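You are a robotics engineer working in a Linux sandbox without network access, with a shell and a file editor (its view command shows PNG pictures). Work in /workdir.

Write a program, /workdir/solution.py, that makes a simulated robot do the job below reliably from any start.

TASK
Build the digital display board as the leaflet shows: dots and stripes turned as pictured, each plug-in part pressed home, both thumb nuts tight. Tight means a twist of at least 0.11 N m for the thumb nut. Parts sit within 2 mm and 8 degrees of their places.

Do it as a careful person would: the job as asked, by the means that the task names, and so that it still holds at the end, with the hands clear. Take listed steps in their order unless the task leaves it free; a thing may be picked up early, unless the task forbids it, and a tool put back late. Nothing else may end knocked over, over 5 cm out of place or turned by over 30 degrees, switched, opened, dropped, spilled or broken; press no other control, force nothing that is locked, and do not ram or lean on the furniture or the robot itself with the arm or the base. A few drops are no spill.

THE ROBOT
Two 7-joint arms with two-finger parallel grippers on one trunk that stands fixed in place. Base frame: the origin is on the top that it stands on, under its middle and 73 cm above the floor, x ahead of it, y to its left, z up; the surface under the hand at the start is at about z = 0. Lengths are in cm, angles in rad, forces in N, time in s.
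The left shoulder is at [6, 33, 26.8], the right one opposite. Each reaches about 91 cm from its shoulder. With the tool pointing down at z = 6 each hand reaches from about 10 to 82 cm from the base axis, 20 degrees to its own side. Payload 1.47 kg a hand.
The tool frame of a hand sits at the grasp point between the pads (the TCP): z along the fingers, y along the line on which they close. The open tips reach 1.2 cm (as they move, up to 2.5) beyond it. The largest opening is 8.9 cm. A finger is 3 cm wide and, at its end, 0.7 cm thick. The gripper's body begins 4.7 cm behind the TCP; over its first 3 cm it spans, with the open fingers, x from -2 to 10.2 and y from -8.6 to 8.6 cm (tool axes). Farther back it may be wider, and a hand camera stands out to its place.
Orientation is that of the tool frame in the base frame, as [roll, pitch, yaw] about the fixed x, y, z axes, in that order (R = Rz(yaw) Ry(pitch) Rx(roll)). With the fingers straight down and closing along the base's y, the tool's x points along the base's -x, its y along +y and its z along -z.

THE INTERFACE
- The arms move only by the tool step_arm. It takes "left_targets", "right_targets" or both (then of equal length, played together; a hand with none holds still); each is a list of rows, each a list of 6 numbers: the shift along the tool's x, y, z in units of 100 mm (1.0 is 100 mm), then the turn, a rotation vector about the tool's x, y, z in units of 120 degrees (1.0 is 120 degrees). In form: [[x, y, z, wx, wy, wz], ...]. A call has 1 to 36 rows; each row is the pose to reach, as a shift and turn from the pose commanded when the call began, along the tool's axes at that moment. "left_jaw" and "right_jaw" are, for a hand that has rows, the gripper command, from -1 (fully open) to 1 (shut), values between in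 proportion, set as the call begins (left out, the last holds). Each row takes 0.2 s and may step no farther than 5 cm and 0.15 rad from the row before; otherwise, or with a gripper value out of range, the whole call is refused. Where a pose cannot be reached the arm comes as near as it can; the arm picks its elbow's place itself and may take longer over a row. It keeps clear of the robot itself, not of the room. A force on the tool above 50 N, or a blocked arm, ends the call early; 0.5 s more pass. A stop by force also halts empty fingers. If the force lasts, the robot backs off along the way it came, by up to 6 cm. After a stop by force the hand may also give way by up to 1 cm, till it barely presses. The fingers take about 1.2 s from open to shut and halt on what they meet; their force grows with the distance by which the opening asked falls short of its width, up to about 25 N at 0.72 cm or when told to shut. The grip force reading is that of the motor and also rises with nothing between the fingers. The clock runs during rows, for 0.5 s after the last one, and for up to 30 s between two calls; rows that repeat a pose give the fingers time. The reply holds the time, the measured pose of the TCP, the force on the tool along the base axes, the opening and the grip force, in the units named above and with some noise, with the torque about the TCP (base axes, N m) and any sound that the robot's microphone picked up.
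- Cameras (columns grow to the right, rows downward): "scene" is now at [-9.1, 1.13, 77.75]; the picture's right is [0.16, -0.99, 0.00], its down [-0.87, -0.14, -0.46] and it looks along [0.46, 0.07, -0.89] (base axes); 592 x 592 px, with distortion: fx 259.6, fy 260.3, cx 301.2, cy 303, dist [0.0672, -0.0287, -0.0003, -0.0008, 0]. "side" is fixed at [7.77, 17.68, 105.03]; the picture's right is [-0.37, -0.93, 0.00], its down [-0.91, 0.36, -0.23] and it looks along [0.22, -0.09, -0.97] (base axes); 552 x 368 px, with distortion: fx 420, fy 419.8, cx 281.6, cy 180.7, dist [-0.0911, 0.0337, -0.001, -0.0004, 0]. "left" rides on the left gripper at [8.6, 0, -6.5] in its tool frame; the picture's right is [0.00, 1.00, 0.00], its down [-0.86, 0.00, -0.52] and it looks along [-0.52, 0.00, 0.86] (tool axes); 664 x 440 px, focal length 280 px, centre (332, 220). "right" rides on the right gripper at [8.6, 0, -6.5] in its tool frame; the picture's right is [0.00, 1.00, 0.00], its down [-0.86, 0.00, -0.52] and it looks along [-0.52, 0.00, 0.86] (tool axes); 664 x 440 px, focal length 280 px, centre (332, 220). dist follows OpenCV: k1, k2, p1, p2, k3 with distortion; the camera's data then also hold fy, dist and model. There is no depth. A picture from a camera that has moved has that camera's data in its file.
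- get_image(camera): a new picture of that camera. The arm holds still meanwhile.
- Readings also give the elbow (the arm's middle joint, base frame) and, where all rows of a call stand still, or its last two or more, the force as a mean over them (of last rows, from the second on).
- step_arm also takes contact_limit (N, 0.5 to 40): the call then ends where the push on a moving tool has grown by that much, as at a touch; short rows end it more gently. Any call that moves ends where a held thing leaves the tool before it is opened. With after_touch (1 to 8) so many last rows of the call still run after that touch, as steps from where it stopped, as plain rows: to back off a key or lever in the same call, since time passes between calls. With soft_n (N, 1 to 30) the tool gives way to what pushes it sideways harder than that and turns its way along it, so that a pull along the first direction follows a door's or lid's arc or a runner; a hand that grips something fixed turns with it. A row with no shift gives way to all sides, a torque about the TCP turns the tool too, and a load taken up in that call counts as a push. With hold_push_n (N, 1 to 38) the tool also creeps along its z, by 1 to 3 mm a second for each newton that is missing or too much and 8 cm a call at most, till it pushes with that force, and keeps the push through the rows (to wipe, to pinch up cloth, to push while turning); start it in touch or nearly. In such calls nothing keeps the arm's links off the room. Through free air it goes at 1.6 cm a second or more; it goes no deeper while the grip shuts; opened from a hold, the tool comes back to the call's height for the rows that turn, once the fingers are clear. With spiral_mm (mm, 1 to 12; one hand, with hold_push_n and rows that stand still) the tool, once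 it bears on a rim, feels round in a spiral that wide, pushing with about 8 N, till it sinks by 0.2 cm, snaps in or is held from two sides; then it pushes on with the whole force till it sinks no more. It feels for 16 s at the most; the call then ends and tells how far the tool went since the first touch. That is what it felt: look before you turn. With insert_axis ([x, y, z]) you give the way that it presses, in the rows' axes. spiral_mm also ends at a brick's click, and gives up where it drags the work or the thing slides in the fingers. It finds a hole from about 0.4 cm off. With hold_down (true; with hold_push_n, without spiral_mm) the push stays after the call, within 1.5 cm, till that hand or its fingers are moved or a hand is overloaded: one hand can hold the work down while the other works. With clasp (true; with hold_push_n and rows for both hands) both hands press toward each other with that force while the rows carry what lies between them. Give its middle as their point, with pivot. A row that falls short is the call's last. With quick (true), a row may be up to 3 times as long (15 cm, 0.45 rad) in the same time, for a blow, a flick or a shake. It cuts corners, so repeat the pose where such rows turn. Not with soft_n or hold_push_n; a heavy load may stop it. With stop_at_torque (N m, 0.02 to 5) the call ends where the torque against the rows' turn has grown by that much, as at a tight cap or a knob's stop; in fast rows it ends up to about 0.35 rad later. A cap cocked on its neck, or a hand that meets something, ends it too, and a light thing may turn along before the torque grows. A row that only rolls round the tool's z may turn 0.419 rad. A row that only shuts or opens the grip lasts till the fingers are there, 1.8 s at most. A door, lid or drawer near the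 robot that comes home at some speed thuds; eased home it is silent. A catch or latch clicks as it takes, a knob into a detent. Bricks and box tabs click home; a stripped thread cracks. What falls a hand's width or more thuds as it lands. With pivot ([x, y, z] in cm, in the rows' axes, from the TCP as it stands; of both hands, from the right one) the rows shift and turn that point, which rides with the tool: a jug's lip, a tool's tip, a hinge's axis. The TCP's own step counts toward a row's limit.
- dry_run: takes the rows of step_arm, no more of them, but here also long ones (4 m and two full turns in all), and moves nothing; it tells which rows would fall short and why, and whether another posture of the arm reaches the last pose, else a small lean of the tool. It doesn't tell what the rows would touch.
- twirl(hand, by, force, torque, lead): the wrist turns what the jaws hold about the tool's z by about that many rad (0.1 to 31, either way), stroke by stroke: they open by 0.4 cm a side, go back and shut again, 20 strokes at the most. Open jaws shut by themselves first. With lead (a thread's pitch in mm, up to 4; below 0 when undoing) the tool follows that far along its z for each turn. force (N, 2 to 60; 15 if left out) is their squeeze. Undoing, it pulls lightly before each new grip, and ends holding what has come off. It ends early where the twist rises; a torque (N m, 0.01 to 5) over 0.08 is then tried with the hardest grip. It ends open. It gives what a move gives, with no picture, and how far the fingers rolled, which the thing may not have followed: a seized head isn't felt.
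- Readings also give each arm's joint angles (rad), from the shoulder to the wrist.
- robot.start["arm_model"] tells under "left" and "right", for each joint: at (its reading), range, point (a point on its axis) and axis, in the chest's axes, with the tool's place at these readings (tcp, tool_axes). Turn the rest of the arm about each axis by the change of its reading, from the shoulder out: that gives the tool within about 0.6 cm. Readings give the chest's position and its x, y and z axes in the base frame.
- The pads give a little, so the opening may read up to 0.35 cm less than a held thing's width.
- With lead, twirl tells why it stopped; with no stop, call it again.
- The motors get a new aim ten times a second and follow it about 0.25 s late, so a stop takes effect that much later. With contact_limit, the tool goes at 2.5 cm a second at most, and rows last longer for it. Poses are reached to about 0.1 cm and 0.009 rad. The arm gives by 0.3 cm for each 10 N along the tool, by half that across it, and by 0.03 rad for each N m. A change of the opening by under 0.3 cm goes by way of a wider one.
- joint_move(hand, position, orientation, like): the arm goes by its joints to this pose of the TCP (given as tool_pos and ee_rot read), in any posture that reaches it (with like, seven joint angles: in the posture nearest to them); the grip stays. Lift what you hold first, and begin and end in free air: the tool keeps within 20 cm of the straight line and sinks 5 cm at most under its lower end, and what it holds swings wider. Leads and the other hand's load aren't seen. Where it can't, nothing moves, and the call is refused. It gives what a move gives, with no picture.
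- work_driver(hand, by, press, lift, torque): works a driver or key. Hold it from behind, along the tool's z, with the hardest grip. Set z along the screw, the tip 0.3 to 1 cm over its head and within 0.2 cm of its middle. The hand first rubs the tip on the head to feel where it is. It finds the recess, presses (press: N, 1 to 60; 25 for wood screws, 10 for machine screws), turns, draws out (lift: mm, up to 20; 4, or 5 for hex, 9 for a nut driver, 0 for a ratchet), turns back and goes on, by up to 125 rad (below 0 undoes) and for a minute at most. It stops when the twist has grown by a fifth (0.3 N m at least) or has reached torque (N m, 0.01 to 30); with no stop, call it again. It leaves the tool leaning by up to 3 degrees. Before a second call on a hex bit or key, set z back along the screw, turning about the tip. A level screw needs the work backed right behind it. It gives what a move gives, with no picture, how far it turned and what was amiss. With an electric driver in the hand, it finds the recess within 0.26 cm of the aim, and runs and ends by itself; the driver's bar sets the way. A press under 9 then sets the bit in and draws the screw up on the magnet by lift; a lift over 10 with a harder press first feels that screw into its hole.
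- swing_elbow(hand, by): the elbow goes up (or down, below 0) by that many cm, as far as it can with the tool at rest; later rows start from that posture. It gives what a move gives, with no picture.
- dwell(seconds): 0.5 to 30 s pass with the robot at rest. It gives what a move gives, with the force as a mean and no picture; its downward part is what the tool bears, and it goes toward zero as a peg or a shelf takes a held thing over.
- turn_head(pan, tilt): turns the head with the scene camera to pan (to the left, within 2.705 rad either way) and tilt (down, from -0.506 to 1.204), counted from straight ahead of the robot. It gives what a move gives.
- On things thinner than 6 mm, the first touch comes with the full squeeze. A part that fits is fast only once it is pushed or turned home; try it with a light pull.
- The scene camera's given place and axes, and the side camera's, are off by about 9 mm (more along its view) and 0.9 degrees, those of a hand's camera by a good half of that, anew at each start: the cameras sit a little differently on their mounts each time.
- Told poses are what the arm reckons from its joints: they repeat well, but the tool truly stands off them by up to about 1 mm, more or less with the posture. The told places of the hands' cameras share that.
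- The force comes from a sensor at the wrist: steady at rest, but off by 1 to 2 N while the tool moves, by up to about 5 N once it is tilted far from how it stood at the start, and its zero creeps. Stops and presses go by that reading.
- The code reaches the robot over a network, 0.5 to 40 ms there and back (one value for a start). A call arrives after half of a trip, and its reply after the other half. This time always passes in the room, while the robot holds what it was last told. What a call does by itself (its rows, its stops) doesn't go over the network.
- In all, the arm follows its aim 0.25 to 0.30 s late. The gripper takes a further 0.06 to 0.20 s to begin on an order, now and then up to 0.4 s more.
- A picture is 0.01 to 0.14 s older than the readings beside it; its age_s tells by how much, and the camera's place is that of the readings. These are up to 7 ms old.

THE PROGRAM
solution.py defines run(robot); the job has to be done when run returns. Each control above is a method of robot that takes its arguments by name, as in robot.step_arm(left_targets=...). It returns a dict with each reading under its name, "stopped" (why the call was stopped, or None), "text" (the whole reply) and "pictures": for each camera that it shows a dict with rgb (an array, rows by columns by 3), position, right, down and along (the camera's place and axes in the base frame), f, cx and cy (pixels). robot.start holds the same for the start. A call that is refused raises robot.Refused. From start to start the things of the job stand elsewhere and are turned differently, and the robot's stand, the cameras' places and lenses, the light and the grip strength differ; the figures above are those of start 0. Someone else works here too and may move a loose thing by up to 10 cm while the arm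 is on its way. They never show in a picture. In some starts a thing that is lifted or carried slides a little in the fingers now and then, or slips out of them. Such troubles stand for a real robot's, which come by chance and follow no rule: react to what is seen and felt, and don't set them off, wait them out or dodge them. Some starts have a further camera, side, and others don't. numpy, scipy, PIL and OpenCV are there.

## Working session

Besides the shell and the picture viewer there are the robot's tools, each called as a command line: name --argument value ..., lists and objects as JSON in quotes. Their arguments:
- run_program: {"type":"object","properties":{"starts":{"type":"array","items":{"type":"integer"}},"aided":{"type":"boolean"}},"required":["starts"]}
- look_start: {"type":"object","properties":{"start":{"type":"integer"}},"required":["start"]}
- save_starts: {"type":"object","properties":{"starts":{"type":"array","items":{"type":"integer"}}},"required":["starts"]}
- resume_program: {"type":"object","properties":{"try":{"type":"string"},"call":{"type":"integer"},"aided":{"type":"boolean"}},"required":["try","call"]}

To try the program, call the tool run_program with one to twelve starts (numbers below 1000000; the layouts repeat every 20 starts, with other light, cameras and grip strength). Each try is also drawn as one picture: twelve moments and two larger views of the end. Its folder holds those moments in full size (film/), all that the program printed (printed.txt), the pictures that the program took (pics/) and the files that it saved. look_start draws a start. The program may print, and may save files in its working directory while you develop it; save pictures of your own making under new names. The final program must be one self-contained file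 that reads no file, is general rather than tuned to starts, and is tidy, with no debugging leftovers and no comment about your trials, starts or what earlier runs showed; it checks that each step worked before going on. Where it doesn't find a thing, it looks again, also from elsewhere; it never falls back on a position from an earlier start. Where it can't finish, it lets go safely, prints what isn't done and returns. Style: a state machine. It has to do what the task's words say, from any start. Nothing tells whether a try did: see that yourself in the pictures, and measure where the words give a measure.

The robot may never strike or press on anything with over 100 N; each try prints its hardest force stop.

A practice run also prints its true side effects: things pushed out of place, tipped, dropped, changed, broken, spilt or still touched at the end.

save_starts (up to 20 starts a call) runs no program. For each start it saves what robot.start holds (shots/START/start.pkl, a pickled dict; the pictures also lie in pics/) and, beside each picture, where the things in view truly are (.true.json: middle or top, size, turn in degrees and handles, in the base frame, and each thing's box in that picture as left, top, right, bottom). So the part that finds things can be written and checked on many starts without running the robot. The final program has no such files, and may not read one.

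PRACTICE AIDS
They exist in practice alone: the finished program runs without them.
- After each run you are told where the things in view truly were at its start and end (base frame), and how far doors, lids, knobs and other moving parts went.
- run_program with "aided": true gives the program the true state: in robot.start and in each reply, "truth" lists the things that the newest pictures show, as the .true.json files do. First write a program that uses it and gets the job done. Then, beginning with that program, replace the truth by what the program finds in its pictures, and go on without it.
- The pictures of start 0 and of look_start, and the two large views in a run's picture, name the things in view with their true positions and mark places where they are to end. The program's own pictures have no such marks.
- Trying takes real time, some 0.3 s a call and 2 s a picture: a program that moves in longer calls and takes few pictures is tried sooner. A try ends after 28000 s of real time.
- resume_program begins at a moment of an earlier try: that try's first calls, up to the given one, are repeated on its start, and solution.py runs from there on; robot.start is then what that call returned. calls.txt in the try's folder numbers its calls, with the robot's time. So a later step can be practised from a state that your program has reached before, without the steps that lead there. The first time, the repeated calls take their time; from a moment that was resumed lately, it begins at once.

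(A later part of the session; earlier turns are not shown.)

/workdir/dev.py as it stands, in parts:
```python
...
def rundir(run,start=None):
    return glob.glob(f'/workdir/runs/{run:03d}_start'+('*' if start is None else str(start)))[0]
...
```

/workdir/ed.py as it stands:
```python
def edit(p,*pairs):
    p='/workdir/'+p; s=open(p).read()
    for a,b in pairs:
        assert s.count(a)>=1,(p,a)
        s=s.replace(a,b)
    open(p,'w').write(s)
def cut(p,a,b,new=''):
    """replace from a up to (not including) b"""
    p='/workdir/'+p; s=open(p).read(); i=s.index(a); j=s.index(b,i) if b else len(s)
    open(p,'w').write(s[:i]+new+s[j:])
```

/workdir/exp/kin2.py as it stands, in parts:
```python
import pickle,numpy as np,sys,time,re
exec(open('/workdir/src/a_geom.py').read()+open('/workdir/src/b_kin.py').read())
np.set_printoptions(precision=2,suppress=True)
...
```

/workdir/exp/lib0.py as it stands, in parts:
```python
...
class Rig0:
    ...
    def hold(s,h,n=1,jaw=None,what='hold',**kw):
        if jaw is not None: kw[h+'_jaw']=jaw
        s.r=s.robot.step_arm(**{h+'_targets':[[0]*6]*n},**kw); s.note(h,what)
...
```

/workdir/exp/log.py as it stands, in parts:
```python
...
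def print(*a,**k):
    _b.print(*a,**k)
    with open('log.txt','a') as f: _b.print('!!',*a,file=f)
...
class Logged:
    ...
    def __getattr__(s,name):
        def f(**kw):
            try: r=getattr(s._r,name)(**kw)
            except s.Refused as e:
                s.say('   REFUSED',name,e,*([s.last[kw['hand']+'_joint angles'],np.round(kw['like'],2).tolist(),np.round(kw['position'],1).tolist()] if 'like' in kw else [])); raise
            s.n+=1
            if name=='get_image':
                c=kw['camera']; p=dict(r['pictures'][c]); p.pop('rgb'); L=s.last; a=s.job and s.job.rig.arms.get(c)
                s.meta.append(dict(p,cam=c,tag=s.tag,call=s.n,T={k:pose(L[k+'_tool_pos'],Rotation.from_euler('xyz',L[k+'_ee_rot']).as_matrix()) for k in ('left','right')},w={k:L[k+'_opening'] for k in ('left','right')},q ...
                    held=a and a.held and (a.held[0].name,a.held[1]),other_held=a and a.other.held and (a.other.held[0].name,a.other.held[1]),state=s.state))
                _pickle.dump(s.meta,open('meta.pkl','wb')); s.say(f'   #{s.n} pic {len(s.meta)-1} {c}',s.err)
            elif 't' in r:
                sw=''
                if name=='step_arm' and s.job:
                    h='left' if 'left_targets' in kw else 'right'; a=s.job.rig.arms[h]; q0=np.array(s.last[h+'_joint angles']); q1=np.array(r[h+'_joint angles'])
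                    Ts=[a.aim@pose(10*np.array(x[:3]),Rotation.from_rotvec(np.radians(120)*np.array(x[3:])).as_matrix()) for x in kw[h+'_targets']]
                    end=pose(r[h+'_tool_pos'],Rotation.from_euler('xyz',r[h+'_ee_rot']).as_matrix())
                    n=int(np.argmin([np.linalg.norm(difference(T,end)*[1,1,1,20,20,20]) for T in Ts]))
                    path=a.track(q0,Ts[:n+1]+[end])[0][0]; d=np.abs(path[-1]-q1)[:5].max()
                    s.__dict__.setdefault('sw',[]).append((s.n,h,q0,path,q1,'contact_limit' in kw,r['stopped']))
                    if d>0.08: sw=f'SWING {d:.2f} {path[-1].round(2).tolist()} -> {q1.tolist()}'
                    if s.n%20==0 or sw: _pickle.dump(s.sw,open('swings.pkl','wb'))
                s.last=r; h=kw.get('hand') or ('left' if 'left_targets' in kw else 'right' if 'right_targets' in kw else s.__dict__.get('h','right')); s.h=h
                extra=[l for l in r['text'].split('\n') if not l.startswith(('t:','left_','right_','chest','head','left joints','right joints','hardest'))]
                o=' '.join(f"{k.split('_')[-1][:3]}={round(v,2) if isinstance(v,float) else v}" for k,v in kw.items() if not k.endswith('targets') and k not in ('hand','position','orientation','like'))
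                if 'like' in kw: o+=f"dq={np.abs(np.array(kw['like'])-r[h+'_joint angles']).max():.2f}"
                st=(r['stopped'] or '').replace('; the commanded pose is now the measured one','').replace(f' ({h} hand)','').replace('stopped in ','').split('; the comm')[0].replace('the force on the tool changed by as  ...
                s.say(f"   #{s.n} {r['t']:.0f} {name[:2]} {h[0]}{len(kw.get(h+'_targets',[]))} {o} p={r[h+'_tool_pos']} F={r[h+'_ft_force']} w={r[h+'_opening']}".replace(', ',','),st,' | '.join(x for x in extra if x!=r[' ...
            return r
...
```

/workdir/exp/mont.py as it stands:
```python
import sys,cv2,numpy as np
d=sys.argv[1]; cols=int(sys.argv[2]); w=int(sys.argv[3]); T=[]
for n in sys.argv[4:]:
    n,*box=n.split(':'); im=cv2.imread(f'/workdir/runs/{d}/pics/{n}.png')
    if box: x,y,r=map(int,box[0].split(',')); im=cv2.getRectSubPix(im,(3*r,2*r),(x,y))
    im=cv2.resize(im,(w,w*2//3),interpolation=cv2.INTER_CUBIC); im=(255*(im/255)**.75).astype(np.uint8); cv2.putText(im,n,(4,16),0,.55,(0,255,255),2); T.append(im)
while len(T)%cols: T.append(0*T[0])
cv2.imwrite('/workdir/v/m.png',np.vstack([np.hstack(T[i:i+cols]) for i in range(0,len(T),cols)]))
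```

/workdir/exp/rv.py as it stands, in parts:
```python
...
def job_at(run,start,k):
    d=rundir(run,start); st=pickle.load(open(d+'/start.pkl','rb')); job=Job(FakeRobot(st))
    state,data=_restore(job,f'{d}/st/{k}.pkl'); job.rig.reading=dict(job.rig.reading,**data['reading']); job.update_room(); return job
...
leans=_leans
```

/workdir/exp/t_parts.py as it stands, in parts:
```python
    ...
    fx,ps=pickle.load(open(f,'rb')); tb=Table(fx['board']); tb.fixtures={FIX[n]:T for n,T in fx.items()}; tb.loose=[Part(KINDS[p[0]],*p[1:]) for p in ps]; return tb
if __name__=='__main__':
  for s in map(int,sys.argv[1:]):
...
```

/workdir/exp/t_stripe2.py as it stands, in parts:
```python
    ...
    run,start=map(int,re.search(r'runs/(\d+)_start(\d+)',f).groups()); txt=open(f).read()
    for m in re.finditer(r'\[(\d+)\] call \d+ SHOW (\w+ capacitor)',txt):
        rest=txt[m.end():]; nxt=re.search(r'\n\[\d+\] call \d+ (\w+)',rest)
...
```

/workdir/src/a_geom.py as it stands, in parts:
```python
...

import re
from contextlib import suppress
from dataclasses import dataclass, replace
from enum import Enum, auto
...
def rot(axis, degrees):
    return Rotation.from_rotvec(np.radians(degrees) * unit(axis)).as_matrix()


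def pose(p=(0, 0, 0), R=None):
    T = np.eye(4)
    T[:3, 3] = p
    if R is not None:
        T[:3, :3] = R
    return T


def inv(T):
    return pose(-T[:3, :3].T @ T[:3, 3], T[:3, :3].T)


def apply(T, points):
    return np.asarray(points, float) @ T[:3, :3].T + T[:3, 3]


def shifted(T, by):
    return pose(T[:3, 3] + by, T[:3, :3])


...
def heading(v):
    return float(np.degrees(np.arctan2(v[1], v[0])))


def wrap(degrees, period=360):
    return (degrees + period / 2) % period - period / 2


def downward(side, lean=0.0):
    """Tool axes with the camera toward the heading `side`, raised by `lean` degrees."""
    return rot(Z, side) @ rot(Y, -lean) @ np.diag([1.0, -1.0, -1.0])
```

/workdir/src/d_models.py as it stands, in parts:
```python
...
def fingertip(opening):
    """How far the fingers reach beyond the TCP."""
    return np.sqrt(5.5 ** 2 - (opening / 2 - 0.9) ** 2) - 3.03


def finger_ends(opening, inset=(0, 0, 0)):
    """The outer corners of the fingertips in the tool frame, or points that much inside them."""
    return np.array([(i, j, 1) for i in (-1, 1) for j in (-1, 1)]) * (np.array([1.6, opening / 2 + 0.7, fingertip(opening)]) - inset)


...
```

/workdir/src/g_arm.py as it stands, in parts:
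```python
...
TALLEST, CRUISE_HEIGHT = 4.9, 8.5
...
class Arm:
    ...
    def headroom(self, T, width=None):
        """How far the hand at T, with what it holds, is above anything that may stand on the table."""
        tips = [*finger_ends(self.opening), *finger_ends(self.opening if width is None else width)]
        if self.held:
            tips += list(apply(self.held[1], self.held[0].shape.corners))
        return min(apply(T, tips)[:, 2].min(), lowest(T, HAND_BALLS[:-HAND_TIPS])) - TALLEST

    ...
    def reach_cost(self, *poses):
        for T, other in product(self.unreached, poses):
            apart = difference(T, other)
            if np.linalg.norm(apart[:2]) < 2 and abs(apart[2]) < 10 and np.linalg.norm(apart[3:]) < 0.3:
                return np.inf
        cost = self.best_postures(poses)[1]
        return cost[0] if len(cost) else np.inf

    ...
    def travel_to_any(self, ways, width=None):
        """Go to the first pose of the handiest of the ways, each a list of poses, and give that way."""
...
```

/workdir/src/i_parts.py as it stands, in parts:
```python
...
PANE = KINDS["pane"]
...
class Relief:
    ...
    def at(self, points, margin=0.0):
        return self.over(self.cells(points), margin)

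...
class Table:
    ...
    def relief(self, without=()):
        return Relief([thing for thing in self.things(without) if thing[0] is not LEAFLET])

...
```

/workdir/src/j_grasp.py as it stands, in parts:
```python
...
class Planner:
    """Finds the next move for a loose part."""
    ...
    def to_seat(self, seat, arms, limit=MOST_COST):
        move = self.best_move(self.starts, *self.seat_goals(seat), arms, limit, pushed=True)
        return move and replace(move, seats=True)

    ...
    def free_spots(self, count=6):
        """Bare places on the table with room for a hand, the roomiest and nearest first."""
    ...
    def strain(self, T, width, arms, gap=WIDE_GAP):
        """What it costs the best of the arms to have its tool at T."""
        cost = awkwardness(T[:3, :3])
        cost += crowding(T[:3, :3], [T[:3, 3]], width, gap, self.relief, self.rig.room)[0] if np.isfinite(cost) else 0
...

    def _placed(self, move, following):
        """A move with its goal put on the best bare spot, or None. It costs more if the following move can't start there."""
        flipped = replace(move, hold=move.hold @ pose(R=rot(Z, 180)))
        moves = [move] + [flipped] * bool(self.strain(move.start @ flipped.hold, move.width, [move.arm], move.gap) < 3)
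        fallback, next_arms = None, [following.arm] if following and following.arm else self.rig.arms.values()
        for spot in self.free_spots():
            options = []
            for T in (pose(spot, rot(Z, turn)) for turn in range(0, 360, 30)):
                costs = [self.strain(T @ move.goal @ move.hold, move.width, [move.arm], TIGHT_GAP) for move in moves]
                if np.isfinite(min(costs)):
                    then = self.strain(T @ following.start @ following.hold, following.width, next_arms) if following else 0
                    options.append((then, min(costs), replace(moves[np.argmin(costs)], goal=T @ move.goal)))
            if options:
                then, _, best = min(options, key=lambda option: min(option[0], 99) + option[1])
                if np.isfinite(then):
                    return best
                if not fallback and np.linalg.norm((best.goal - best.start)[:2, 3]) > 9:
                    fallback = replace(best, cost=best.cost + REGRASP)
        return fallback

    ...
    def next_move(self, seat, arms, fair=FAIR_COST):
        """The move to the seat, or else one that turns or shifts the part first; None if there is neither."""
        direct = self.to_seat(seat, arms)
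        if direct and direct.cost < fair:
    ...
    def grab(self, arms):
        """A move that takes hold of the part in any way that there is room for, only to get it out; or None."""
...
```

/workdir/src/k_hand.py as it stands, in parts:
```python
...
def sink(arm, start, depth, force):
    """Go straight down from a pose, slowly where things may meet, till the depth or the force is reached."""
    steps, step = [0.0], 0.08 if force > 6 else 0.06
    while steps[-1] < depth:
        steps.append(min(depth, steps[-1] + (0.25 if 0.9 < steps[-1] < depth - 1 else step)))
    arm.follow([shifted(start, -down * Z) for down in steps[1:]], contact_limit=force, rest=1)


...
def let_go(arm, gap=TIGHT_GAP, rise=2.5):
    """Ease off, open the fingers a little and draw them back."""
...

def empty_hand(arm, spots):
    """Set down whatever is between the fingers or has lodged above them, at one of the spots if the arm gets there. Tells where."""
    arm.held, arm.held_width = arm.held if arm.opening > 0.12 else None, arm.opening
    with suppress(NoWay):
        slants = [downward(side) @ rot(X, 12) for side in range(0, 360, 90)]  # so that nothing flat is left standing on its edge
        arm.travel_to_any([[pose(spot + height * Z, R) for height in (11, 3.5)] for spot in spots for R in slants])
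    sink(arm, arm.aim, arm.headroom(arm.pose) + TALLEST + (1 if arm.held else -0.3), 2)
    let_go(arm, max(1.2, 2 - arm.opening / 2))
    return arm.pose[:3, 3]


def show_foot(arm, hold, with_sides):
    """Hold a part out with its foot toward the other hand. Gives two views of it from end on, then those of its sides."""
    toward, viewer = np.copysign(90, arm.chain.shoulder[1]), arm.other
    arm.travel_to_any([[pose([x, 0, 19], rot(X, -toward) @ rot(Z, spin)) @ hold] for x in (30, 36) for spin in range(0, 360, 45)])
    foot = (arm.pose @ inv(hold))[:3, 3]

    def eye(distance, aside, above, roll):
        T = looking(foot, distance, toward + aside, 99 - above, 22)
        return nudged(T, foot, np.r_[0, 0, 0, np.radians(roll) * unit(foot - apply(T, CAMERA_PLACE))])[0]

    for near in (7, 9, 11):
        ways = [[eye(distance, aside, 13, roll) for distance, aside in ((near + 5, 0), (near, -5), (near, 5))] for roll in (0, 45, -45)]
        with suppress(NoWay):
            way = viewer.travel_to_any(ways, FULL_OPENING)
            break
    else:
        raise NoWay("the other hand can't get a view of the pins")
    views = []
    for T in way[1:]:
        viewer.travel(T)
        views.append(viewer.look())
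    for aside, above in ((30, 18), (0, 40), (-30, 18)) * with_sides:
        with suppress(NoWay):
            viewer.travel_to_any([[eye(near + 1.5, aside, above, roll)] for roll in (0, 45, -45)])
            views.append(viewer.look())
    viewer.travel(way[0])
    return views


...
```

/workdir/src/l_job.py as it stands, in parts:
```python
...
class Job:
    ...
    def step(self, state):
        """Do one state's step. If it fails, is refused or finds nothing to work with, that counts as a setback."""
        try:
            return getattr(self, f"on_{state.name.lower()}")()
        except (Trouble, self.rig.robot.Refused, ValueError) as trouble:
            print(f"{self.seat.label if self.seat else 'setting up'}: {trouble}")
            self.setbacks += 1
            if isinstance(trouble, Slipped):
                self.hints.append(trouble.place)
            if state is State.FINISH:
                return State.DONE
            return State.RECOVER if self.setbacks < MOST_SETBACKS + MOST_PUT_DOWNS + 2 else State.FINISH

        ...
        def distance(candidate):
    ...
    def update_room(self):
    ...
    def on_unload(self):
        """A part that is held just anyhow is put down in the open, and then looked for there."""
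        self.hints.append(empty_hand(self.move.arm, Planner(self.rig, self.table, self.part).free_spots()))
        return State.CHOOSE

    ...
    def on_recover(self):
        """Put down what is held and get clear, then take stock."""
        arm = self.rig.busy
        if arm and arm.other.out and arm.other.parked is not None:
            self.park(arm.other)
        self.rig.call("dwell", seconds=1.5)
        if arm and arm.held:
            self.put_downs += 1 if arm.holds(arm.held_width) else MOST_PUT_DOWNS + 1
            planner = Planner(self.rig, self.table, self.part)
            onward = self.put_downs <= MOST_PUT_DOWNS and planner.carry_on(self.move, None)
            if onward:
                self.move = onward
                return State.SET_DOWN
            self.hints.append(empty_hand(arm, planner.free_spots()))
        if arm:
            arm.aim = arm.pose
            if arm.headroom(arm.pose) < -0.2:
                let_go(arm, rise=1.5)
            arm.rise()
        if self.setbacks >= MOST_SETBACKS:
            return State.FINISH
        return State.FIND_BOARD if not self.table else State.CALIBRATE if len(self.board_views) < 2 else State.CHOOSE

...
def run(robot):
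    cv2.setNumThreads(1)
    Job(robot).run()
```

```bash
cd /workdir && cp -r src src_bak_1410 && cat > /tmp/e.py <<'EOF'
import sys; sys.path.insert(0,'/workdir')
from ed import *
cut('src/k_hand.py','def empty_hand','def show_foot','''def empty_hand(arm, planner):
    """Set down whatever is between the fingers or has lodged above them, on a bare spot if the arm gets there. Tells where."""
    arm.held, arm.held_width = arm.held if arm.opening > 0.12 else None, arm.opening
    with suppress(NoWay):
        arm.travel_to_any([[shifted(T, height * Z) for height in (11, 3.5)] for T in planner.unloading_poses(arm)])
    sink(arm, arm.aim, arm.headroom(arm.pose) + TALLEST + (1 if arm.held else -0.3), 2)
    place = (arm.pose @ arm.held[1] if arm.held else arm.pose)[:3, 3]
    let_go(arm, max(1.2, 2 - arm.opening / 2))
    return place


''')
edit('src/k_hand.py',('for down in steps[1:]], contact_limit','for down in steps[1:] or steps], contact_limit'),('''

    
def show_foot''','') if False else ('\n\n\n\n\ndef show_foot','\n\n\ndef show_foot') if '\n\n\n\n\ndef show_foot' in open('/workdir/src/k_hand.py').read() else ('def show_foot','def show_foot'))
edit('src/j_grasp.py',('''    def _placed(self, move, following):''','''    def unloading_poses(self, arm):
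        """Tool poses at the table's level for putting down what the arm holds just anyhow."""
        slant = rot(X, 12 * (arm.opening < 3))  # so that nothing flat is left standing on its edge
        if self.kind is not PANE or not arm.held:
            return [pose(spot, downward(side) @ slant) for spot in self.free_spots() for side in range(0, 360, 90)]
        # The pane is long: it is kept level, and laid where its whole length lies clear and its middle can be gripped.
        along, middle = arm.held[1][:3, 0], apply(arm.held[1], PANE.middle)
        lean, options = np.clip(wrap(heading(along[::2]), 180), -35, 70), []
        for spot, side in product(self.free_spots(12), range(0, 360, 30)):
            R = downward(side, lean) @ slant
            line = spot + np.outer(np.linspace(-1, 1, 13) * PANE.half[0], R @ along)
            if self.rig.room.distance(line + Z).min() < 4:
                continue
            T = pose(spot - R @ middle, R)
            cost = self.strain(shifted(T, (0.2 - apply(T, finger_ends(arm.opening))[:, 2].min()) * Z), arm.opening, [arm])
            cost += sum(weight * self.relief.at(line, margin).any() for margin, weight in ((2.3, 12), (3.5, 3), (5, 1)))
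            if np.isfinite(cost):
                grips = [pose(spot + (fingertip(PANE.size[1]) + 0.05) * Z, downward(side + turn)) for turn in (0, 180)]
                options.append((cost + min(9, *(self.strain(grip, PANE.size[1], self.rig.arms.values()) for grip in grips)), T))
        return [T for _, T in sorted(options, key=lambda option: option[0])[:3]]

    def _placed(self, move, following):'''))
edit('src/l_job.py',('Planner(self.rig, self.table, self.part).free_spots()))','Planner(self.rig, self.table, self.part)))'),('empty_hand(arm, planner.free_spots())','empty_hand(arm, planner)'),
 ('''        """Do one state's step. If it fails, is refused or finds nothing to work with, that counts as a setback."""''','''        """Do one state's step. Whatever makes it fail counts as a setback, so that the job never ends with a part in the hand."""'''),
 ('except (Trouble, self.rig.robot.Refused, ValueError) as trouble:','except Exception as trouble:'),
 ('    cv2.setNumThreads(1)\n','    cv2.setNumThreads(1)\n    warnings.filterwarnings("ignore", "Gimbal lock")\n'))
edit('src/a_geom.py',('import re\n','import re\nimport warnings\n'))
EOF
./py /tmp/e.py && grep -n "def heading" -A 4 src/a_geom.py && grep -n "def wrap" -A 4 src/a_geom.py && grep -n "class Relief" -A 50 src/*.py | head -70; cat exp/data.py; cat lib.py | head; sed -n 84,100p src/k_hand.py; grep -n "pane" runs/049_start60*/log.txt | grep "PICK" | cut -c1-200
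```

```text
70:def heading(v):
71-    return float(np.degrees(np.arctan2(v[1], v[0])))
72-
73-
74-def wrap(degrees, period=360):
74:def wrap(degrees, period=360):
75-    return (degrees + period / 2) % period - period / 2
76-
77-
78-def downward(side, lean=0.0):
src/i_parts.py:60:class Relief:
src/i_parts.py-61-    """The height of the things on the table, on a fine grid."""
src/i_parts.py-62-
src/i_parts.py-63-    STEP, UNIT, CORNER, SIZE = 0.1, 0.025, np.array([-8.0, -68.0]), np.array([800, 1300])
src/i_parts.py-64-
src/i_parts.py-65-    def __init__(self, things, under=None):
src/i_parts.py-66-        self.heights = np.zeros(self.SIZE, np.uint8) if under is None else under.heights.copy()
src/i_parts.py-67-        self.widened = {0: self.heights}
src/i_parts.py-68-        for shape, T in things:
src/i_parts.py-69-            for solid in shape.solids:
src/i_parts.py-70-                if not solid.flat:
src/i_parts.py-71-                    self._add(apply(T, solid.corners), solid.normals @ T[:3, :3].T, solid.offsets, T[:3, 3])
src/i_parts.py-72-
src/i_parts.py-73-    def _add(self, corners, normals, offsets, origin):
src/i_parts.py-74-        cells = (corners[:, :2] - self.CORNER) / self.STEP
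src/i_parts.py-75-        low, high = np.maximum(np.floor(cells.min(0)), 0).astype(int), np.minimum(np.ceil(cells.max(0)) + 1, self.SIZE).astype(int)
src/i_parts.py-76-        if (high <= low).any():
src/i_parts.py-77-            return
src/i_parts.py-78-        mask = np.zeros(high - low, np.uint8)
src/i_parts.py-79-        cv2.fillConvexPoly(mask, cv2.convexHull(np.round((cells - low)[:, ::-1] * 8).astype(np.int32)), 1, shift=3)
src/i_parts.py-80-        places = (np.argwhere(mask) + low) * self.STEP + self.CORNER
src/i_parts.py-81-        up = normals[:, 2] > 0.2
src/i_parts.py-82-        tops = (((offsets + normals @ origin)[up] - places @ normals[up, :2].T) / normals[up, 2]).min(1)
src/i_parts.py-83-        window = self.heights[low[0]:high[0], low[1]:high[1]]
src/i_parts.py-84-        window[mask > 0] = np.maximum(window[mask > 0], np.round(np.minimum(tops, corners[:, 2].max()) / self.UNIT).clip(0, 255))
src/i_parts.py-85-
src/i_parts.py-86-    def cells(self, points):
src/i_parts.py-87-        i, j = (np.clip((points[..., k] - self.CORNER[k]) / self.STEP + 0.5, 0, self.SIZE[k] - 1).astype(np.int32) for k in (0, 1))
src/i_parts.py-88-        return i * np.int32(self.SIZE[1]) + j
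src/i_parts.py-89-
src/i_parts.py-90-    def over(self, cells, margin):
src/i_parts.py-91-        """The greatest height within the margin round each cell; the least for a margin below 0."""
src/i_parts.py-92-        n = round(margin / self.STEP)
src/i_parts.py-93-        if n not in self.widened:
src/i_parts.py-94-            brush = cv2.getStructuringElement(cv2.MORPH_ELLIPSE if abs(n) < 7 else cv2.MORPH_RECT, (2 * abs(n) + 1,) * 2)
src/i_parts.py-95-            self.widened[n] = (cv2.dilate if n > 0 else cv2.erode)(self.heights, brush)
src/i_parts.py-96-        return self.widened[n].ravel()[cells] * np.float32(self.UNIT)
src/i_parts.py-97-
src/i_parts.py-98-    def at(self, points, margin=0.0):
src/i_parts.py-99-        return self.over(self.cells(points), margin)
src/i_parts.py-100-
src/i_parts.py-101-    def under_balls(self, centres, radii):
src/i_parts.py-102-        """How far each of the spheres (... x k x 3) is above the things."""
src/i_parts.py-103-        cells = self.cells(centres)
src/i_parts.py-104-        return np.stack([centres[..., k, 2] - np.maximum(self.over(cells[..., k], np.ceil(1.2 * r) / 2) + r,
src/i_parts.py-105-                                                         self.over(cells[..., k], np.ceil(r)) + 0.7 * r)
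src/i_parts.py-106-                         for k, r in enumerate(radii)], -1)
src/i_parts.py-107-
src/i_parts.py-108-
src/i_parts.py-109-def best_views(views, point, radius, count):
src/i_parts.py-110-    """The views that show the most of what lies round the point."""
from lib import *
from dev import *
cv2.setNumThreads(1)
RUN={s:14 if s in (0,13) else 15 if s<10 else 16 for s in range(20)}
class FakeRig:
    def __init__(s,st):
        s.reading=dict(st); s.room=s.busy=s.relief=None; s.arms={n:Arm(s,n) for n in ('left','right')}
def views_of(run,start,tags=None,rig=None):
    st=pickle.load(open(rundir(run,start)+'/start.pkl','rb')); rig=rig or FakeRig(st); V=[]
    for m in load(run,start):
        if tags and not any(t in m['tag'] for t in tags): continue
        for k in ('left','right'): rig.reading[k+'_joint angles']=m['q'][k]
        a=rig.arms[m['cam']]; v=View(m,a.camera,m['T'][m['cam']],m['w'][m['cam']],a.balls_in_sight()); v.tag,v.cam,v.truth,v.T=m['tag'],m['cam'],m['truth'],m['T'][m['cam']]; V.append(v)
    return rig,st,V
def overlay(v,items,k=1,centre=None,half=None,gain=.8,mask=False):
    im=cv2.resize(v.rgb[:,:,::-1],None,fx=k,fy=k,interpolation=cv2.INTER_CUBIC); im=(255*(im/255)**gain).astype('u1')
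    if mask: im[cv2.resize(v.blocked.astype('u1'),None,fx=k,fy=k,interpolation=0)>0,0]=160
    for sh,T in items:
        o=Outline(v,sh,T,1.5)
        for u in v.project(apply(T,o.points)): cv2.circle(im,tuple(int(round(x)) for x in (u+0.5)*k-0.5),0,(255,255,0),-1)
    if half: im=cv2.getRectSubPix(im,(2*half*k,2*half*k),tuple(float(x) for x in (v.project(np.array(centre,float))+.5)*k))
    return im[::-1,::-1].copy()
def err6(E): return np.r_[E[:3,3],np.degrees(rotvec(E[:3,:3]))]
def calibrated(s,tags=None):
    cal=pickle.load(open('/workdir/exp/cal.pkl','rb'))[s]
    st=pickle.load(open(rundir(RUN[s],s)+'/start.pkl','rb')); rig=FakeRig(st)
    for n,a in rig.arms.items(): a.camera.error=cal[n][0]
    rig,st,V=views_of(RUN[s],s,tags,rig)
    B=pose((cal['left'][1][:3,3]+cal['right'][1][:3,3])/2,rot(Z,-90))
    return rig,st,V,B
def all_truth(V):
    out={}
    for v in V:
        for t in v.truth or []: out[(t['name'],tuple(np.round(t['centre'],0)))]=t
    return list(out.values())
# dev: loads the sources into the caller's namespace
import glob as _g, os as _o, time
for _f in sorted(_g.glob('/workdir/src/[a-z]_*.py')):
    exec(compile(open(_f).read(),_f,'exec'))
np.set_printoptions(precision=3,suppress=True,linewidth=170)
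from show import montage


def empty_hand(arm, planner):
    """Set down whatever is between the fingers or has lodged above them, on a bare spot if the arm gets there. Tells where."""
    arm.held, arm.held_width = arm.held if arm.opening > 0.12 else None, arm.opening
    with suppress(NoWay):
        arm.travel_to_any([[shifted(T, height * Z) for height in (11, 3.5)] for T in planner.unloading_poses(arm)])
    sink(arm, arm.aim, arm.headroom(arm.pose) + TALLEST + (1 if arm.held else -0.3), 2)
    place = (arm.pose @ arm.held[1] if arm.held else arm.pose)[:3, 3]
    let_go(arm, max(1.2, 2 - arm.opening / 2))
    return place


def show_foot(arm, hold, with_sides):
    """Hold a part out with its foot toward the other hand. Gives two views of it from end on, then those of its sides."""
    toward, viewer = np.copysign(90, arm.chain.shoulder[1]), arm.other
    arm.travel_to_any([[pose([x, 0, 19], rot(X, -toward) @ rot(Z, spin)) @ hold] for x in (30, 36) for spin in range(0, 360, 45)])
runs/049_start600/log.txt:956:[145] call 725 PICK pane left cost 1.1 w 4.2 gap 0.45 90/0/0 > 90/0/0 seats=True at [ 38.7 -23.3   2. ]
runs/049_start601/log.txt:1591:[225] call 1245 PICK pane right cost 1.1 w 4.2 gap 0.45 90/0/0 > 90/0/0 seats=True at [ 33.8 -28.3   2. ]
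runs/049_start602/log.txt:1394:[191] call 1100 PICK pane right cost 1.7 w 4.2 gap 0.45 90/0/0 > 90/0/0 seats=True at [ 28.8 -33.2   2. ]
runs/049_start603/log.txt:1093:[168] call 828 PICK pane right cost 1.6 w 4.2 gap 0.45 86/0/0 > 90/0/0 seats=True at [ 28.8 -36.    2. ]
runs/049_start604/log.txt:1149:[182] call 862 PICK pane right cost 1.1 w 4.2 gap 0.45 91/0/0 > 90/0/0 seats=True at [ 40.9 -28.9   2. ]
runs/049_start605/log.txt:988:[152] call 746 PICK pane left cost 1.1 w 4.2 gap 0.45 -69/0/0 > 90/0/0 seats=True at [ 29.2 -21.2   2. ]
runs/049_start606/log.txt:924:[145] call 693 PICK pane right cost 1.1 w 4.2 gap 0.45 90/0/0 > 90/0/0 seats=True at [ 38.8 -28.2   2. ]
runs/049_start607/log.txt:1832:[266] call 1432 PICK pane right cost 1.1 w 4.2 gap 0.45 90/0/0 > 90/0/0 seats=True at [ 32.5 -36.5   2. ]
runs/049_start608/log.txt:1083:[166] call 821 PICK pane right cost 1.1 w 4.2 gap 0.45 89/0/0 > 90/0/0 seats=True at [ 38.1 -27.5   2. ]
runs/049_start609/log.txt:1574:[238] call 1210 PICK pane right cost 1.1 w 4.2 gap 0.45 87/0/0 > 90/0/0 seats=True at [ 30.3 -29.1   2. ]
```

```bash
cd /workdir && grep -n "PICK pane" runs/04[5-8]_start*/log.txt | cut -c1-200; grep -n "PLAN pane" runs/049_start608/log.txt runs/049_start602/log.txt; for s in 712 713 714 715 716 717 718 720 721 722; do echo $s $(ls runs/050_start$s/pics | grep png | sort -n | tail -n 22 | tr '\n' ' ' | sed 's/.png//g; s/_right/r/g; s/_left/l/g'); done; python3 exp/mont.py 050_start712 5 320 $(ls runs/050_start712/pics | grep png | sort -n | tail -n 30 | sed 's/.png//')
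```

```text
runs/046_start13/log.txt:142:[21] call 109 PICK pane right cost 1.1 w 4.2 gap 0.45 84/0/0 > 90/0/0 seats=True at [ 39.3 -37.9   2. ]
runs/046_start400/log.txt:136:[21] call 103 PICK pane left cost 1.1 w 4.2 gap 0.45 90/0/0 > 90/0/0 seats=True at [ 38.8 -23.3   2. ]
runs/046_start407/log.txt:181:[21] call 148 PICK pane right cost 1.1 w 4.2 gap 0.45 91/0/0 > 90/0/0 seats=True at [ 32.6 -36.4   2. ]
runs/046_start418/log.txt:148:[21] call 114 PICK pane right cost 1.1 w 4.2 gap 0.45 90/0/0 > 90/0/0 seats=True at [ 38.8 -33.2   2. ]
runs/047_start500/log.txt:1670:[318] call 1189 PICK pane left cost 1.1 w 4.2 gap 0.45 90/0/0 > 90/0/0 seats=True at [ 38.8 -23.3   2. ]
runs/047_start503/log.txt:1235:[218] call 903 PICK pane right cost 1.7 w 4.2 gap 0.45 86/0/0 > 90/0/0 seats=True at [ 28.6 -36.    2. ]
runs/047_start505/log.txt:1506:[326] call 1008 PICK pane left cost 1.1 w 4.2 gap 0.45 -69/0/0 > 90/0/0 seats=True at [ 29.2 -21.2   2. ]
runs/047_start505/log.txt:1558:[337] call 1046 PICK pane left cost 2.5 w 4.2 gap 0.45 -178/3/2 > 90/0/0 seats=True at [ 35.2 -10.9   0.7]
runs/047_start506/log.txt:1612:[308] call 1156 PICK pane right cost 1.1 w 4.2 gap 0.45 90/0/0 > 90/0/0 seats=True at [ 38.8 -28.3   2. ]
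runs/047_start506/log.txt:1864:[373] call 1316 PICK pane left cost 15.0 w 4.2 gap 0.45 -92/-5/-30 > 30/0/0 seats=False at [ 34.1 -11.9   2.6]
runs/047_start507/log.txt:1883:[297] call 1424 PICK pane right cost 1.1 w 4.2 gap 0.45 91/0/0 > 90/0/0 seats=True at [ 32.7 -36.4   2. ]
runs/047_start507/log.txt:2077:[334] call 1566 PICK pane left cost 3.0 w 4.2 gap 0.45 -113/3/2 > -90/0/0 seats=True at [ 25.6 -10.9   3.5]
runs/047_start507/log.txt:2149:[350] call 1614 PICK pane left cost 2.4 w 4.2 gap 0.45 -179/12/1 > 90/0/0 seats=True at [ 29.2 -10.3   2.6]
runs/047_start507/log.txt:2166:[353] call 1626 PICK pane left cost 2.0 w 4.2 gap 0.45 -177/14/-1 > 90/0/0 seats=True at [ 29.6 -10.4   2.6]
runs/047_start507/log.txt:2208:[361] call 1653 PICK pane left cost 1.5 w 4.2 gap 0.45 -178/14/-2 > 90/0/0 seats=True at [ 29.9 -10.4   2.5]
runs/047_start509/log.txt:997:[177] call 720 PICK pane right cost 1.1 w 4.2 gap 0.45 -93/0/-0 > -90/0/0 seats=True at [ 30.2 -29.    2. ]
runs/047_start512/log.txt:1634:[300] call 1170 PICK pane left cost 6.6 w 1.0 gap 0.45 -2/0/-0 > 150/0/-0 seats=False at [23.6 -2.1  2.6]
runs/047_start512/log.txt:1667:[307] call 1193 PICK pane right cost 5.8 w 1.6 gap 0.45 85/35/-11 > -0/-7/0 seats=False at [26.4 -8.1  3.5]
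runs/047_start513/log.txt:1266:[230] call 899 PICK pane right cost 1.1 w 4.2 gap 0.45 84/0/0 > 90/0/0 seats=True at [ 39.2 -37.9   2. ]
runs/047_start513/log.txt:1315:[241] call 933 PICK pane left cost 10.4 w 4.2 gap 0.22 -111/4/-3 > -90/0/0 seats=True at [ 42.4 -21.8   0.6]
runs/047_start514/log.txt:1634:[325] call 1131 PICK pane left cost 1.5 w 4.2 gap 0.45 -86/0/0 > 90/0/0 seats=True at [ 37.4 -25.2   2. ]
runs/047_start515/log.txt:1027:[181] call 750 PICK pane right cost 1.1 w 4.2 gap 0.45 91/0/0 > 90/0/0 seats=True at [ 34.8 -35.    2. ]
runs/047_start515/log.txt:1076:[192] call 784 PICK pane left cost 2.1 w 4.2 gap 0.45 71/1/-11 > 90/0/0 seats=True at [ 33.  -22.9   1.6]
runs/047_start517/log.txt:1233:[215] call 897 PICK pane right cost 1.1 w 4.2 gap 0.45 74/0/0 > 90/0/0 seats=True at [ 31.4 -28.2   2. ]
runs/047_start518/log.txt:1485:[283] call 1033 PICK pane right cost 1.1 w 4.2 gap 0.45 89/0/0 > 90/0/0 seats=True at [ 38.6 -33.3   2. ]
runs/048_start500/log.txt:357:[38] call 292 PICK pane left cost 1.1 w 4.2 gap 0.45 90/0/0 > 90/0/0 seats=True at [ 38.8 -23.2   2. ]
runs/048_start500/log.txt:412:[49] call 333 PICK pane right cost 0.1 w 4.1 gap 0.15 -90/-0/0 > -90/-0/0 seats=False at [34.4 -0.3  2.9]
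runs/048_start502/log.txt:549:[68] call 447 PICK pane right cost 1.7 w 4.2 gap 0.45 90/0/0 > 90/0/0 seats=True at [ 28.8 -33.3   2. ]
runs/048_start502/log.txt:601:[79] call 485 PICK pane left cost 0.2 w 4.1 gap 0.15 -90/0/0 > -90/0/0 seats=False at [ 24.5 -10.2   2.9]
runs/048_start505/log.txt:468:[53] call 381 PICK pane left cost 1.1 w 4.2 gap 0.45 -70/0/0 > 90/0/0 seats=True at [ 29.1 -21.2   2. ]
runs/048_start505/log.txt:521:[64] call 420 PICK pane left cost 0.1 w 3.9 gap 0.15 -90/0/0 > -90/0/0 seats=False at [33.6 -0.3  3.2]
runs/048_start505/log.txt:538:[67] call 432 PICK pane left cost 0.1 w 3.7 gap 0.15 -90/0/-0 > -90/0/-0 seats=False at [33.7 -0.4  3.4]
runs/048_start505/log.txt:551:[70] call 440 PICK pane left cost 0.1 w 3.8 gap 0.15 -90/0/0 > -90/0/0 seats=False at [34.1 -0.5  3.3]
runs/048_start509/log.txt:435:[51] call 350 PICK pane right cost 1.1 w 4.2 gap 0.45 87/0/0 > 90/0/0 seats=True at [ 30.2 -29.1   2. ]
runs/048_start509/log.txt:489:[62] call 390 PICK pane left cost 0.1 w 4.1 gap 0.15 -90/-0/0 > -90/-0/0 seats=False at [29.6 -5.3  3. ]
runs/048_start518/log.txt:437:[52] call 352 PICK pane right cost 1.1 w 4.2 gap 0.45 90/0/0 > 90/0/0 seats=True at [ 38.8 -33.3   2. ]
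runs/048_start518/log.txt:485:[63] call 386 PICK pane left cost 0.2 w 4.1 gap 0.15 -90/0/-0 > -90/0/-0 seats=False at [ 34.7 -10.1   2.9]
runs/049_start608/log.txt:1082:[165] call 821 PLAN pane 
runs/049_start602/log.txt:1393:[190] call 1100 PLAN pane 
712 1612l 1614l 1616l 1618l 1620l 1622l 1624l 1625l 1627l 1629l 1640l 1642l 1643l 1645l 1647l 1649l 1651l 1652l 1654l 1656l 1663l 1665l
713 946r 957r 961r 975r 981r 990r 1000r 1002r 1011r 1016r 1022r 1031r 1037r 1039r 1041r 1043r 1045r 1047r 1049r 1051r 1053r 1055r
714 962l 964l 966l 968l 970l 972l 974l 975l 977l 979l 986l 988l 989l 991l 993l 998l 1000l 1001l 1004l 1006l 1012l 1014l
715 1259r 1263r 1267r 1274r 1280r 1289r 1294l 1296l 1306l 1312l 1319l 1328l 1333l 1335l 1337l 1339l 1341l 1343l 1345l 1347l 1349l 1351l
716 1406r 1417r 1419r 1429r 1438r 1444r 1453r 1456r 1458r 1460r 1462r 1464r 1466r 1468r 1470r 1472r 1474r 1475r 1477r 1479r 1486r 1488r
717 1179l 1188l 1193l 1195l 1198l 1200l 1202l 1204l 1206l 1208l 1210l 1212l 1213l 1215l 1217l 1223l 1225l 1226l 1228l 1230l 1235l 1237l
718 848r 850r 854r 860r 866r 876r 878r 880r 890r 895r 901r 911r 913r 915r 917r 919r 921r 923r 925r 927r 929r 931r
720 847l 856r 858r 871l 876l 882l 892l 894l 896l 906l 908l 910l 912l 914l 916l 918l 920l 921l 923l 925l 931l 933l
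721 961l 967l 973l 982l 984l 986l 987l 990l 992l 998l 1000l 1002l 1004l 1006l 1008l 1010l 1012l 1013l 1016l 1021l 1028l 1030l
722 1464l 1467l 1469l 1474l 1476l 1479l 1481l 1482l 1484l 1486l 1493l 1495l 1496l 1498l 1500l 1502l 1504l 1505l 1507l 1509l 1515l 1517l
```

View /workdir/v/m.png

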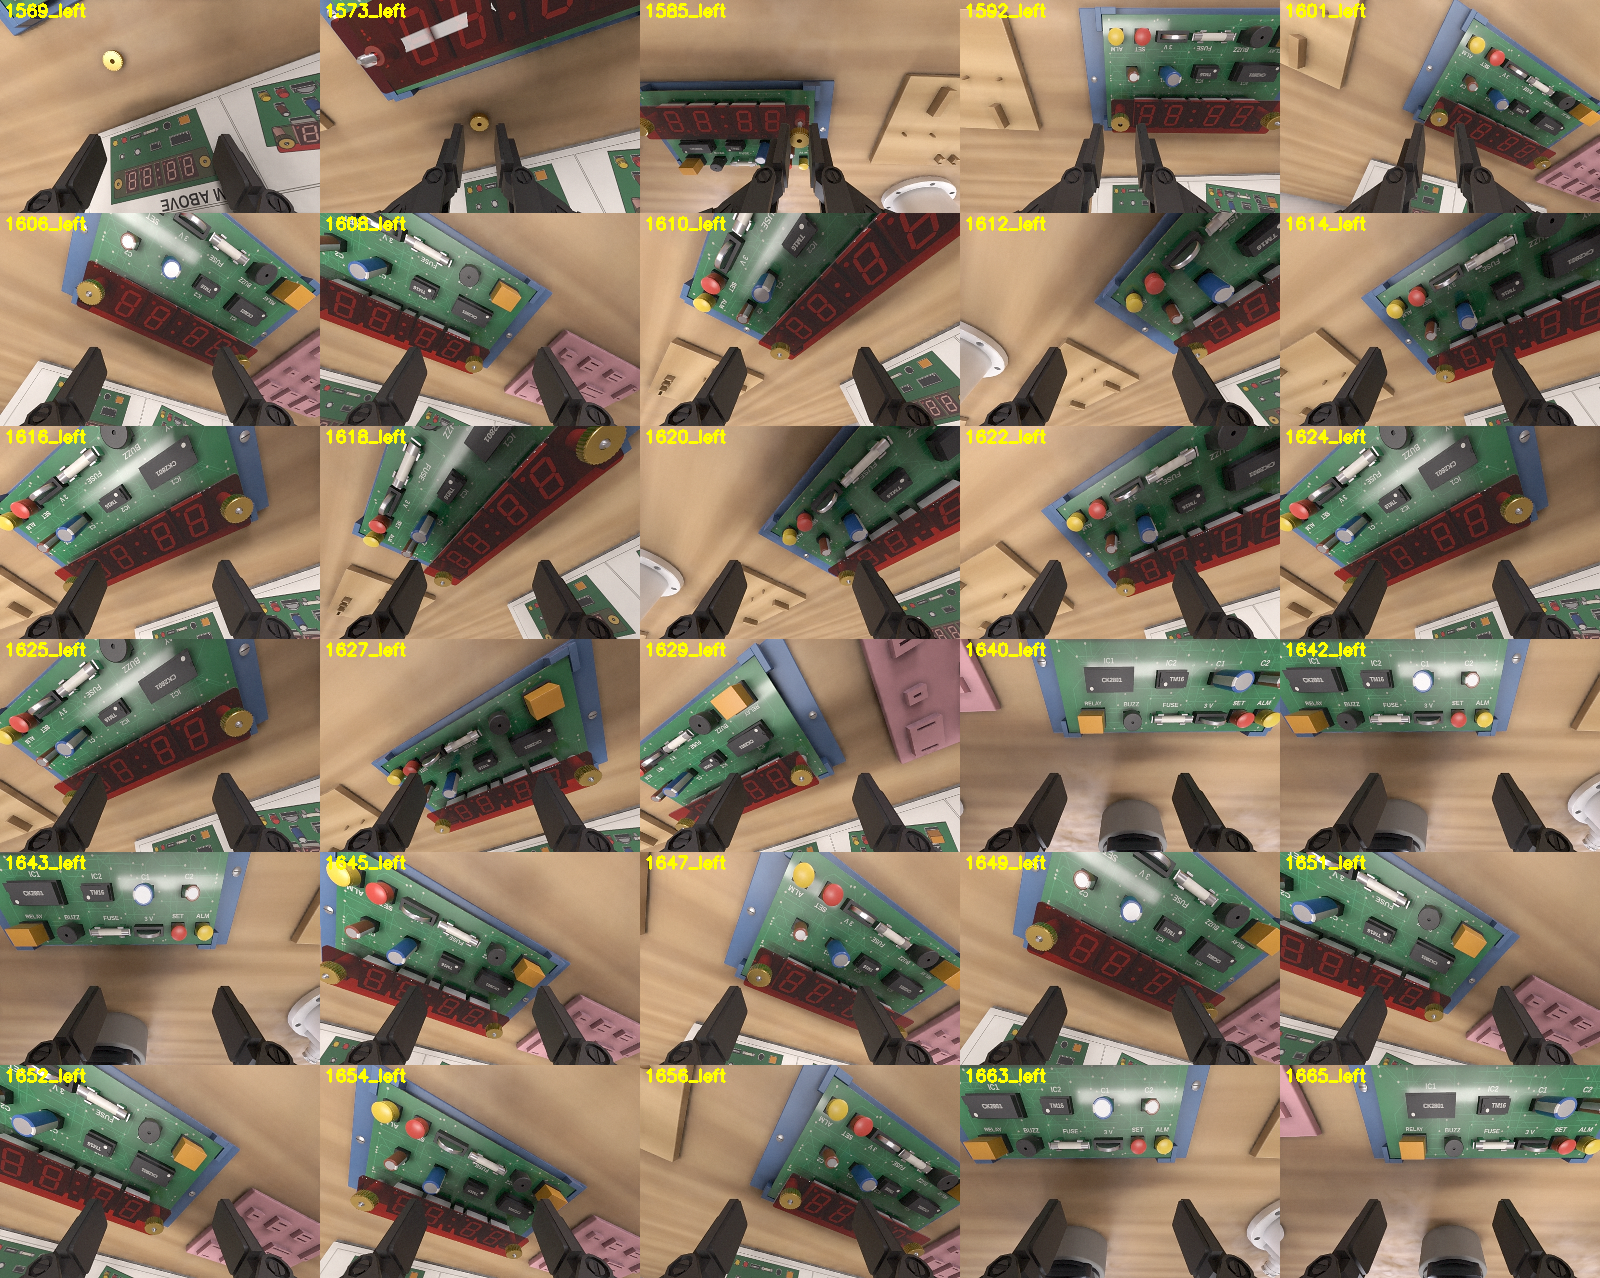

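```bash
cd /workdir && grep -n "pane" runs/047_start512/log.txt | head -8 | cut -c1-170; cat > exp/t_pane.py <<'EOF'
import sys; sys.path.insert(0,'/workdir/exp')
from rv import *
import re
def state_at(run,start,tag):
    for l in open(rundir(run,start)+'/log.txt'):
        m=re.match(r'\[(\d+)\] call \d+ '+tag,l)
        if m: return int(m[1])
def show(m): return m and f'{m.arm.name} cost {m.cost:.1f} w {m.width:.1f} gap {m.gap} {leans(m.start@m.hold)} > {leans(m.goal@m.hold)} seats={m.seats} grabs={m.grabs} hold {m.hold[:3,3].round(1)} goal {m.goal[:3,3].round(1)} {heading(m.goal[:3,0]):.0f}'
def clean(job):
    job.table.loose=[p for p in job.table.loose if p.kind.name in('pane','nut')]
    return next(p for p in job.table.loose if p.kind is PANE)
def unload(job,part,m):
    a=m.arm; a.held=(PANE,inv(m.hold)); job.rig.reading[a.name+'_opening']=4.1; job.table.loose.remove(part); job.update_room()
    t=time.process_time(); P=Planner(job.rig,job.table,part).unloading_poses(a); print('  cpu',round(time.process_time()-t,1))
    for T in P:
        G=T@inv(m.hold); q=replace(part,pose=shifted(G,-G[2,3]*Z)); job.table.loose.append(q)
        print('   ',G[:3,3].round(1),f'{heading(G[:3,0]):.0f} up {G[2,2]:.2f}',leans(T),'reach',round(a.reach_cost(shifted(T,11*Z),shifted(T,3.5*Z)),1),'| then',end=' '); h=a.held; a.held=None
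        print(show(Planner(job.rig,job.table,q).next_move(job.seat,job.arms))); a.held=h; job.table.loose.remove(q)
    a.held=None; job.table.loose.append(part)
if __name__=='__main__':
    job=job_at(47,512,state_at(47,512,'PLAN pane')); part=clean(job); job.update_room(); print(part.pose[:3,3].round(1),{k:v[:3,3].round(1) for k,v in zip('abcd',job.table.fixtures.values())})
    pl=Planner(job.rig,job.table,part); print('direct',show(pl.to_seat(job.seat,job.arms))); print('next',show(pl.next_move(job.seat,job.arms))); print('grab',show(pl.grab(job.arms)))
    part.pose=pose([32.8,-23.5,0],rot(Z,-86)); job.update_room()
    pl=Planner(job.rig,job.table,part); print('direct',show(pl.to_seat(job.seat,job.arms))); print('next',show(pl.next_move(job.seat,job.arms))); m=pl.grab(job.arms); print('grab',show(m))
    unload(job,part,m)
    job=job_at(49,608,165); part=clean(job); part.pose=part.pose@pose([0,-1.5,-0.4],rot(X,28)); part.leaning=True; job.update_room()
    pl=Planner(job.rig,job.table,part); print('direct',show(pl.to_seat(job.seat,job.arms))); print('next',show(pl.next_move(job.seat,job.arms))); m=pl.grab(job.arms); print('grab',show(m))
    unload(job,part,m)
EOF
time ./py exp/t_pane.py
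```

```text
1627:[298] call 1166 INSPECT pane 
1632:  . review pane -> pane [ 27.26 -31.29   2.12] up 1.00 yaw -93 m 4.8 s 0.77 l 0 moved [ 0.16 -0.02  0.  ]
1633:[299] call 1170 PLAN pane 
1634:[300] call 1170 PICK pane left cost 6.6 w 1.0 gap 0.45 -2/0/-0 > 150/0/-0 seats=False at [23.6 -2.1  2.6]
1644:[301] call 1178 INSPECT pane 
1651:[302] call 1183 CHOOSE pane 
1652:[303] call 1183 SEARCH pane 
1657:[304] call 1187 CHOOSE pane 
[ 27.3 -31.3   2. ] {'a': array([40.2,  4.5,  0. ]), 'b': array([22.9, -2.8,  0. ]), 'c': array([25.6, 22.8,  0. ]), 'd': array([ 22.9, -31.1,   0. ])}
direct None
next None
grab left cost 2.6 w 4.2 gap 0.15 -93/0/0 > -93/0/0 seats=False grabs=True hold [-7.3 -0.   2.2] goal [ 27.3 -31.3   2. ] -93
direct None
next left cost 14.1 w 4.2 gap 0.45 94/0/0 > 150/0/0 seats=False grabs=False hold [-3.8  0.   2.4] goal [ 34. -17.   0.] -30
grab left cost 4.7 w 4.2 gap 0.15 94/0/0 > 94/0/0 seats=False grabs=True hold [-7.1  0.   2.3] goal [ 32.8 -23.5   0. ] -86
  cpu 1.6
    [ 34.  -33.5  -0.1] -90 up 1.00 90/0/0 reach 2.5 | then right cost 3.4 w 4.2 gap 0.45 90/0/0 > 90/0/0 seats=True grabs=False hold [0.  0.  2.4] goal [26.2 -2.7  3.3] -90
    [26.5 38.5 -0.1] 180 up 1.00 0/0/0 reach 0.0 | then None
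    [26.5 38.5 -0.1] -150 up 1.00 30/0/0 reach 0.0 | then None
direct None
next None
grab NoneTraceback (most recent call last):
  File "/workdir/exp/t_pane.py", line 28, in <module>
    unload(job,part,m)
    ~~~~~~^^^^^^^^^^^^
  File "/workdir/exp/t_pane.py", line 13, in unload
    a=m.arm; a.held=(PANE,inv(m.hold)); job.rig.reading[a.name+'_opening']=4.1; job.table.loose.remove(part); job.update_room()
      ^^^^^
AttributeError: 'NoneType' object has no attribute 'arm'

real	0m5.837s
user	0m5.505s
sys	0m0.488s
```

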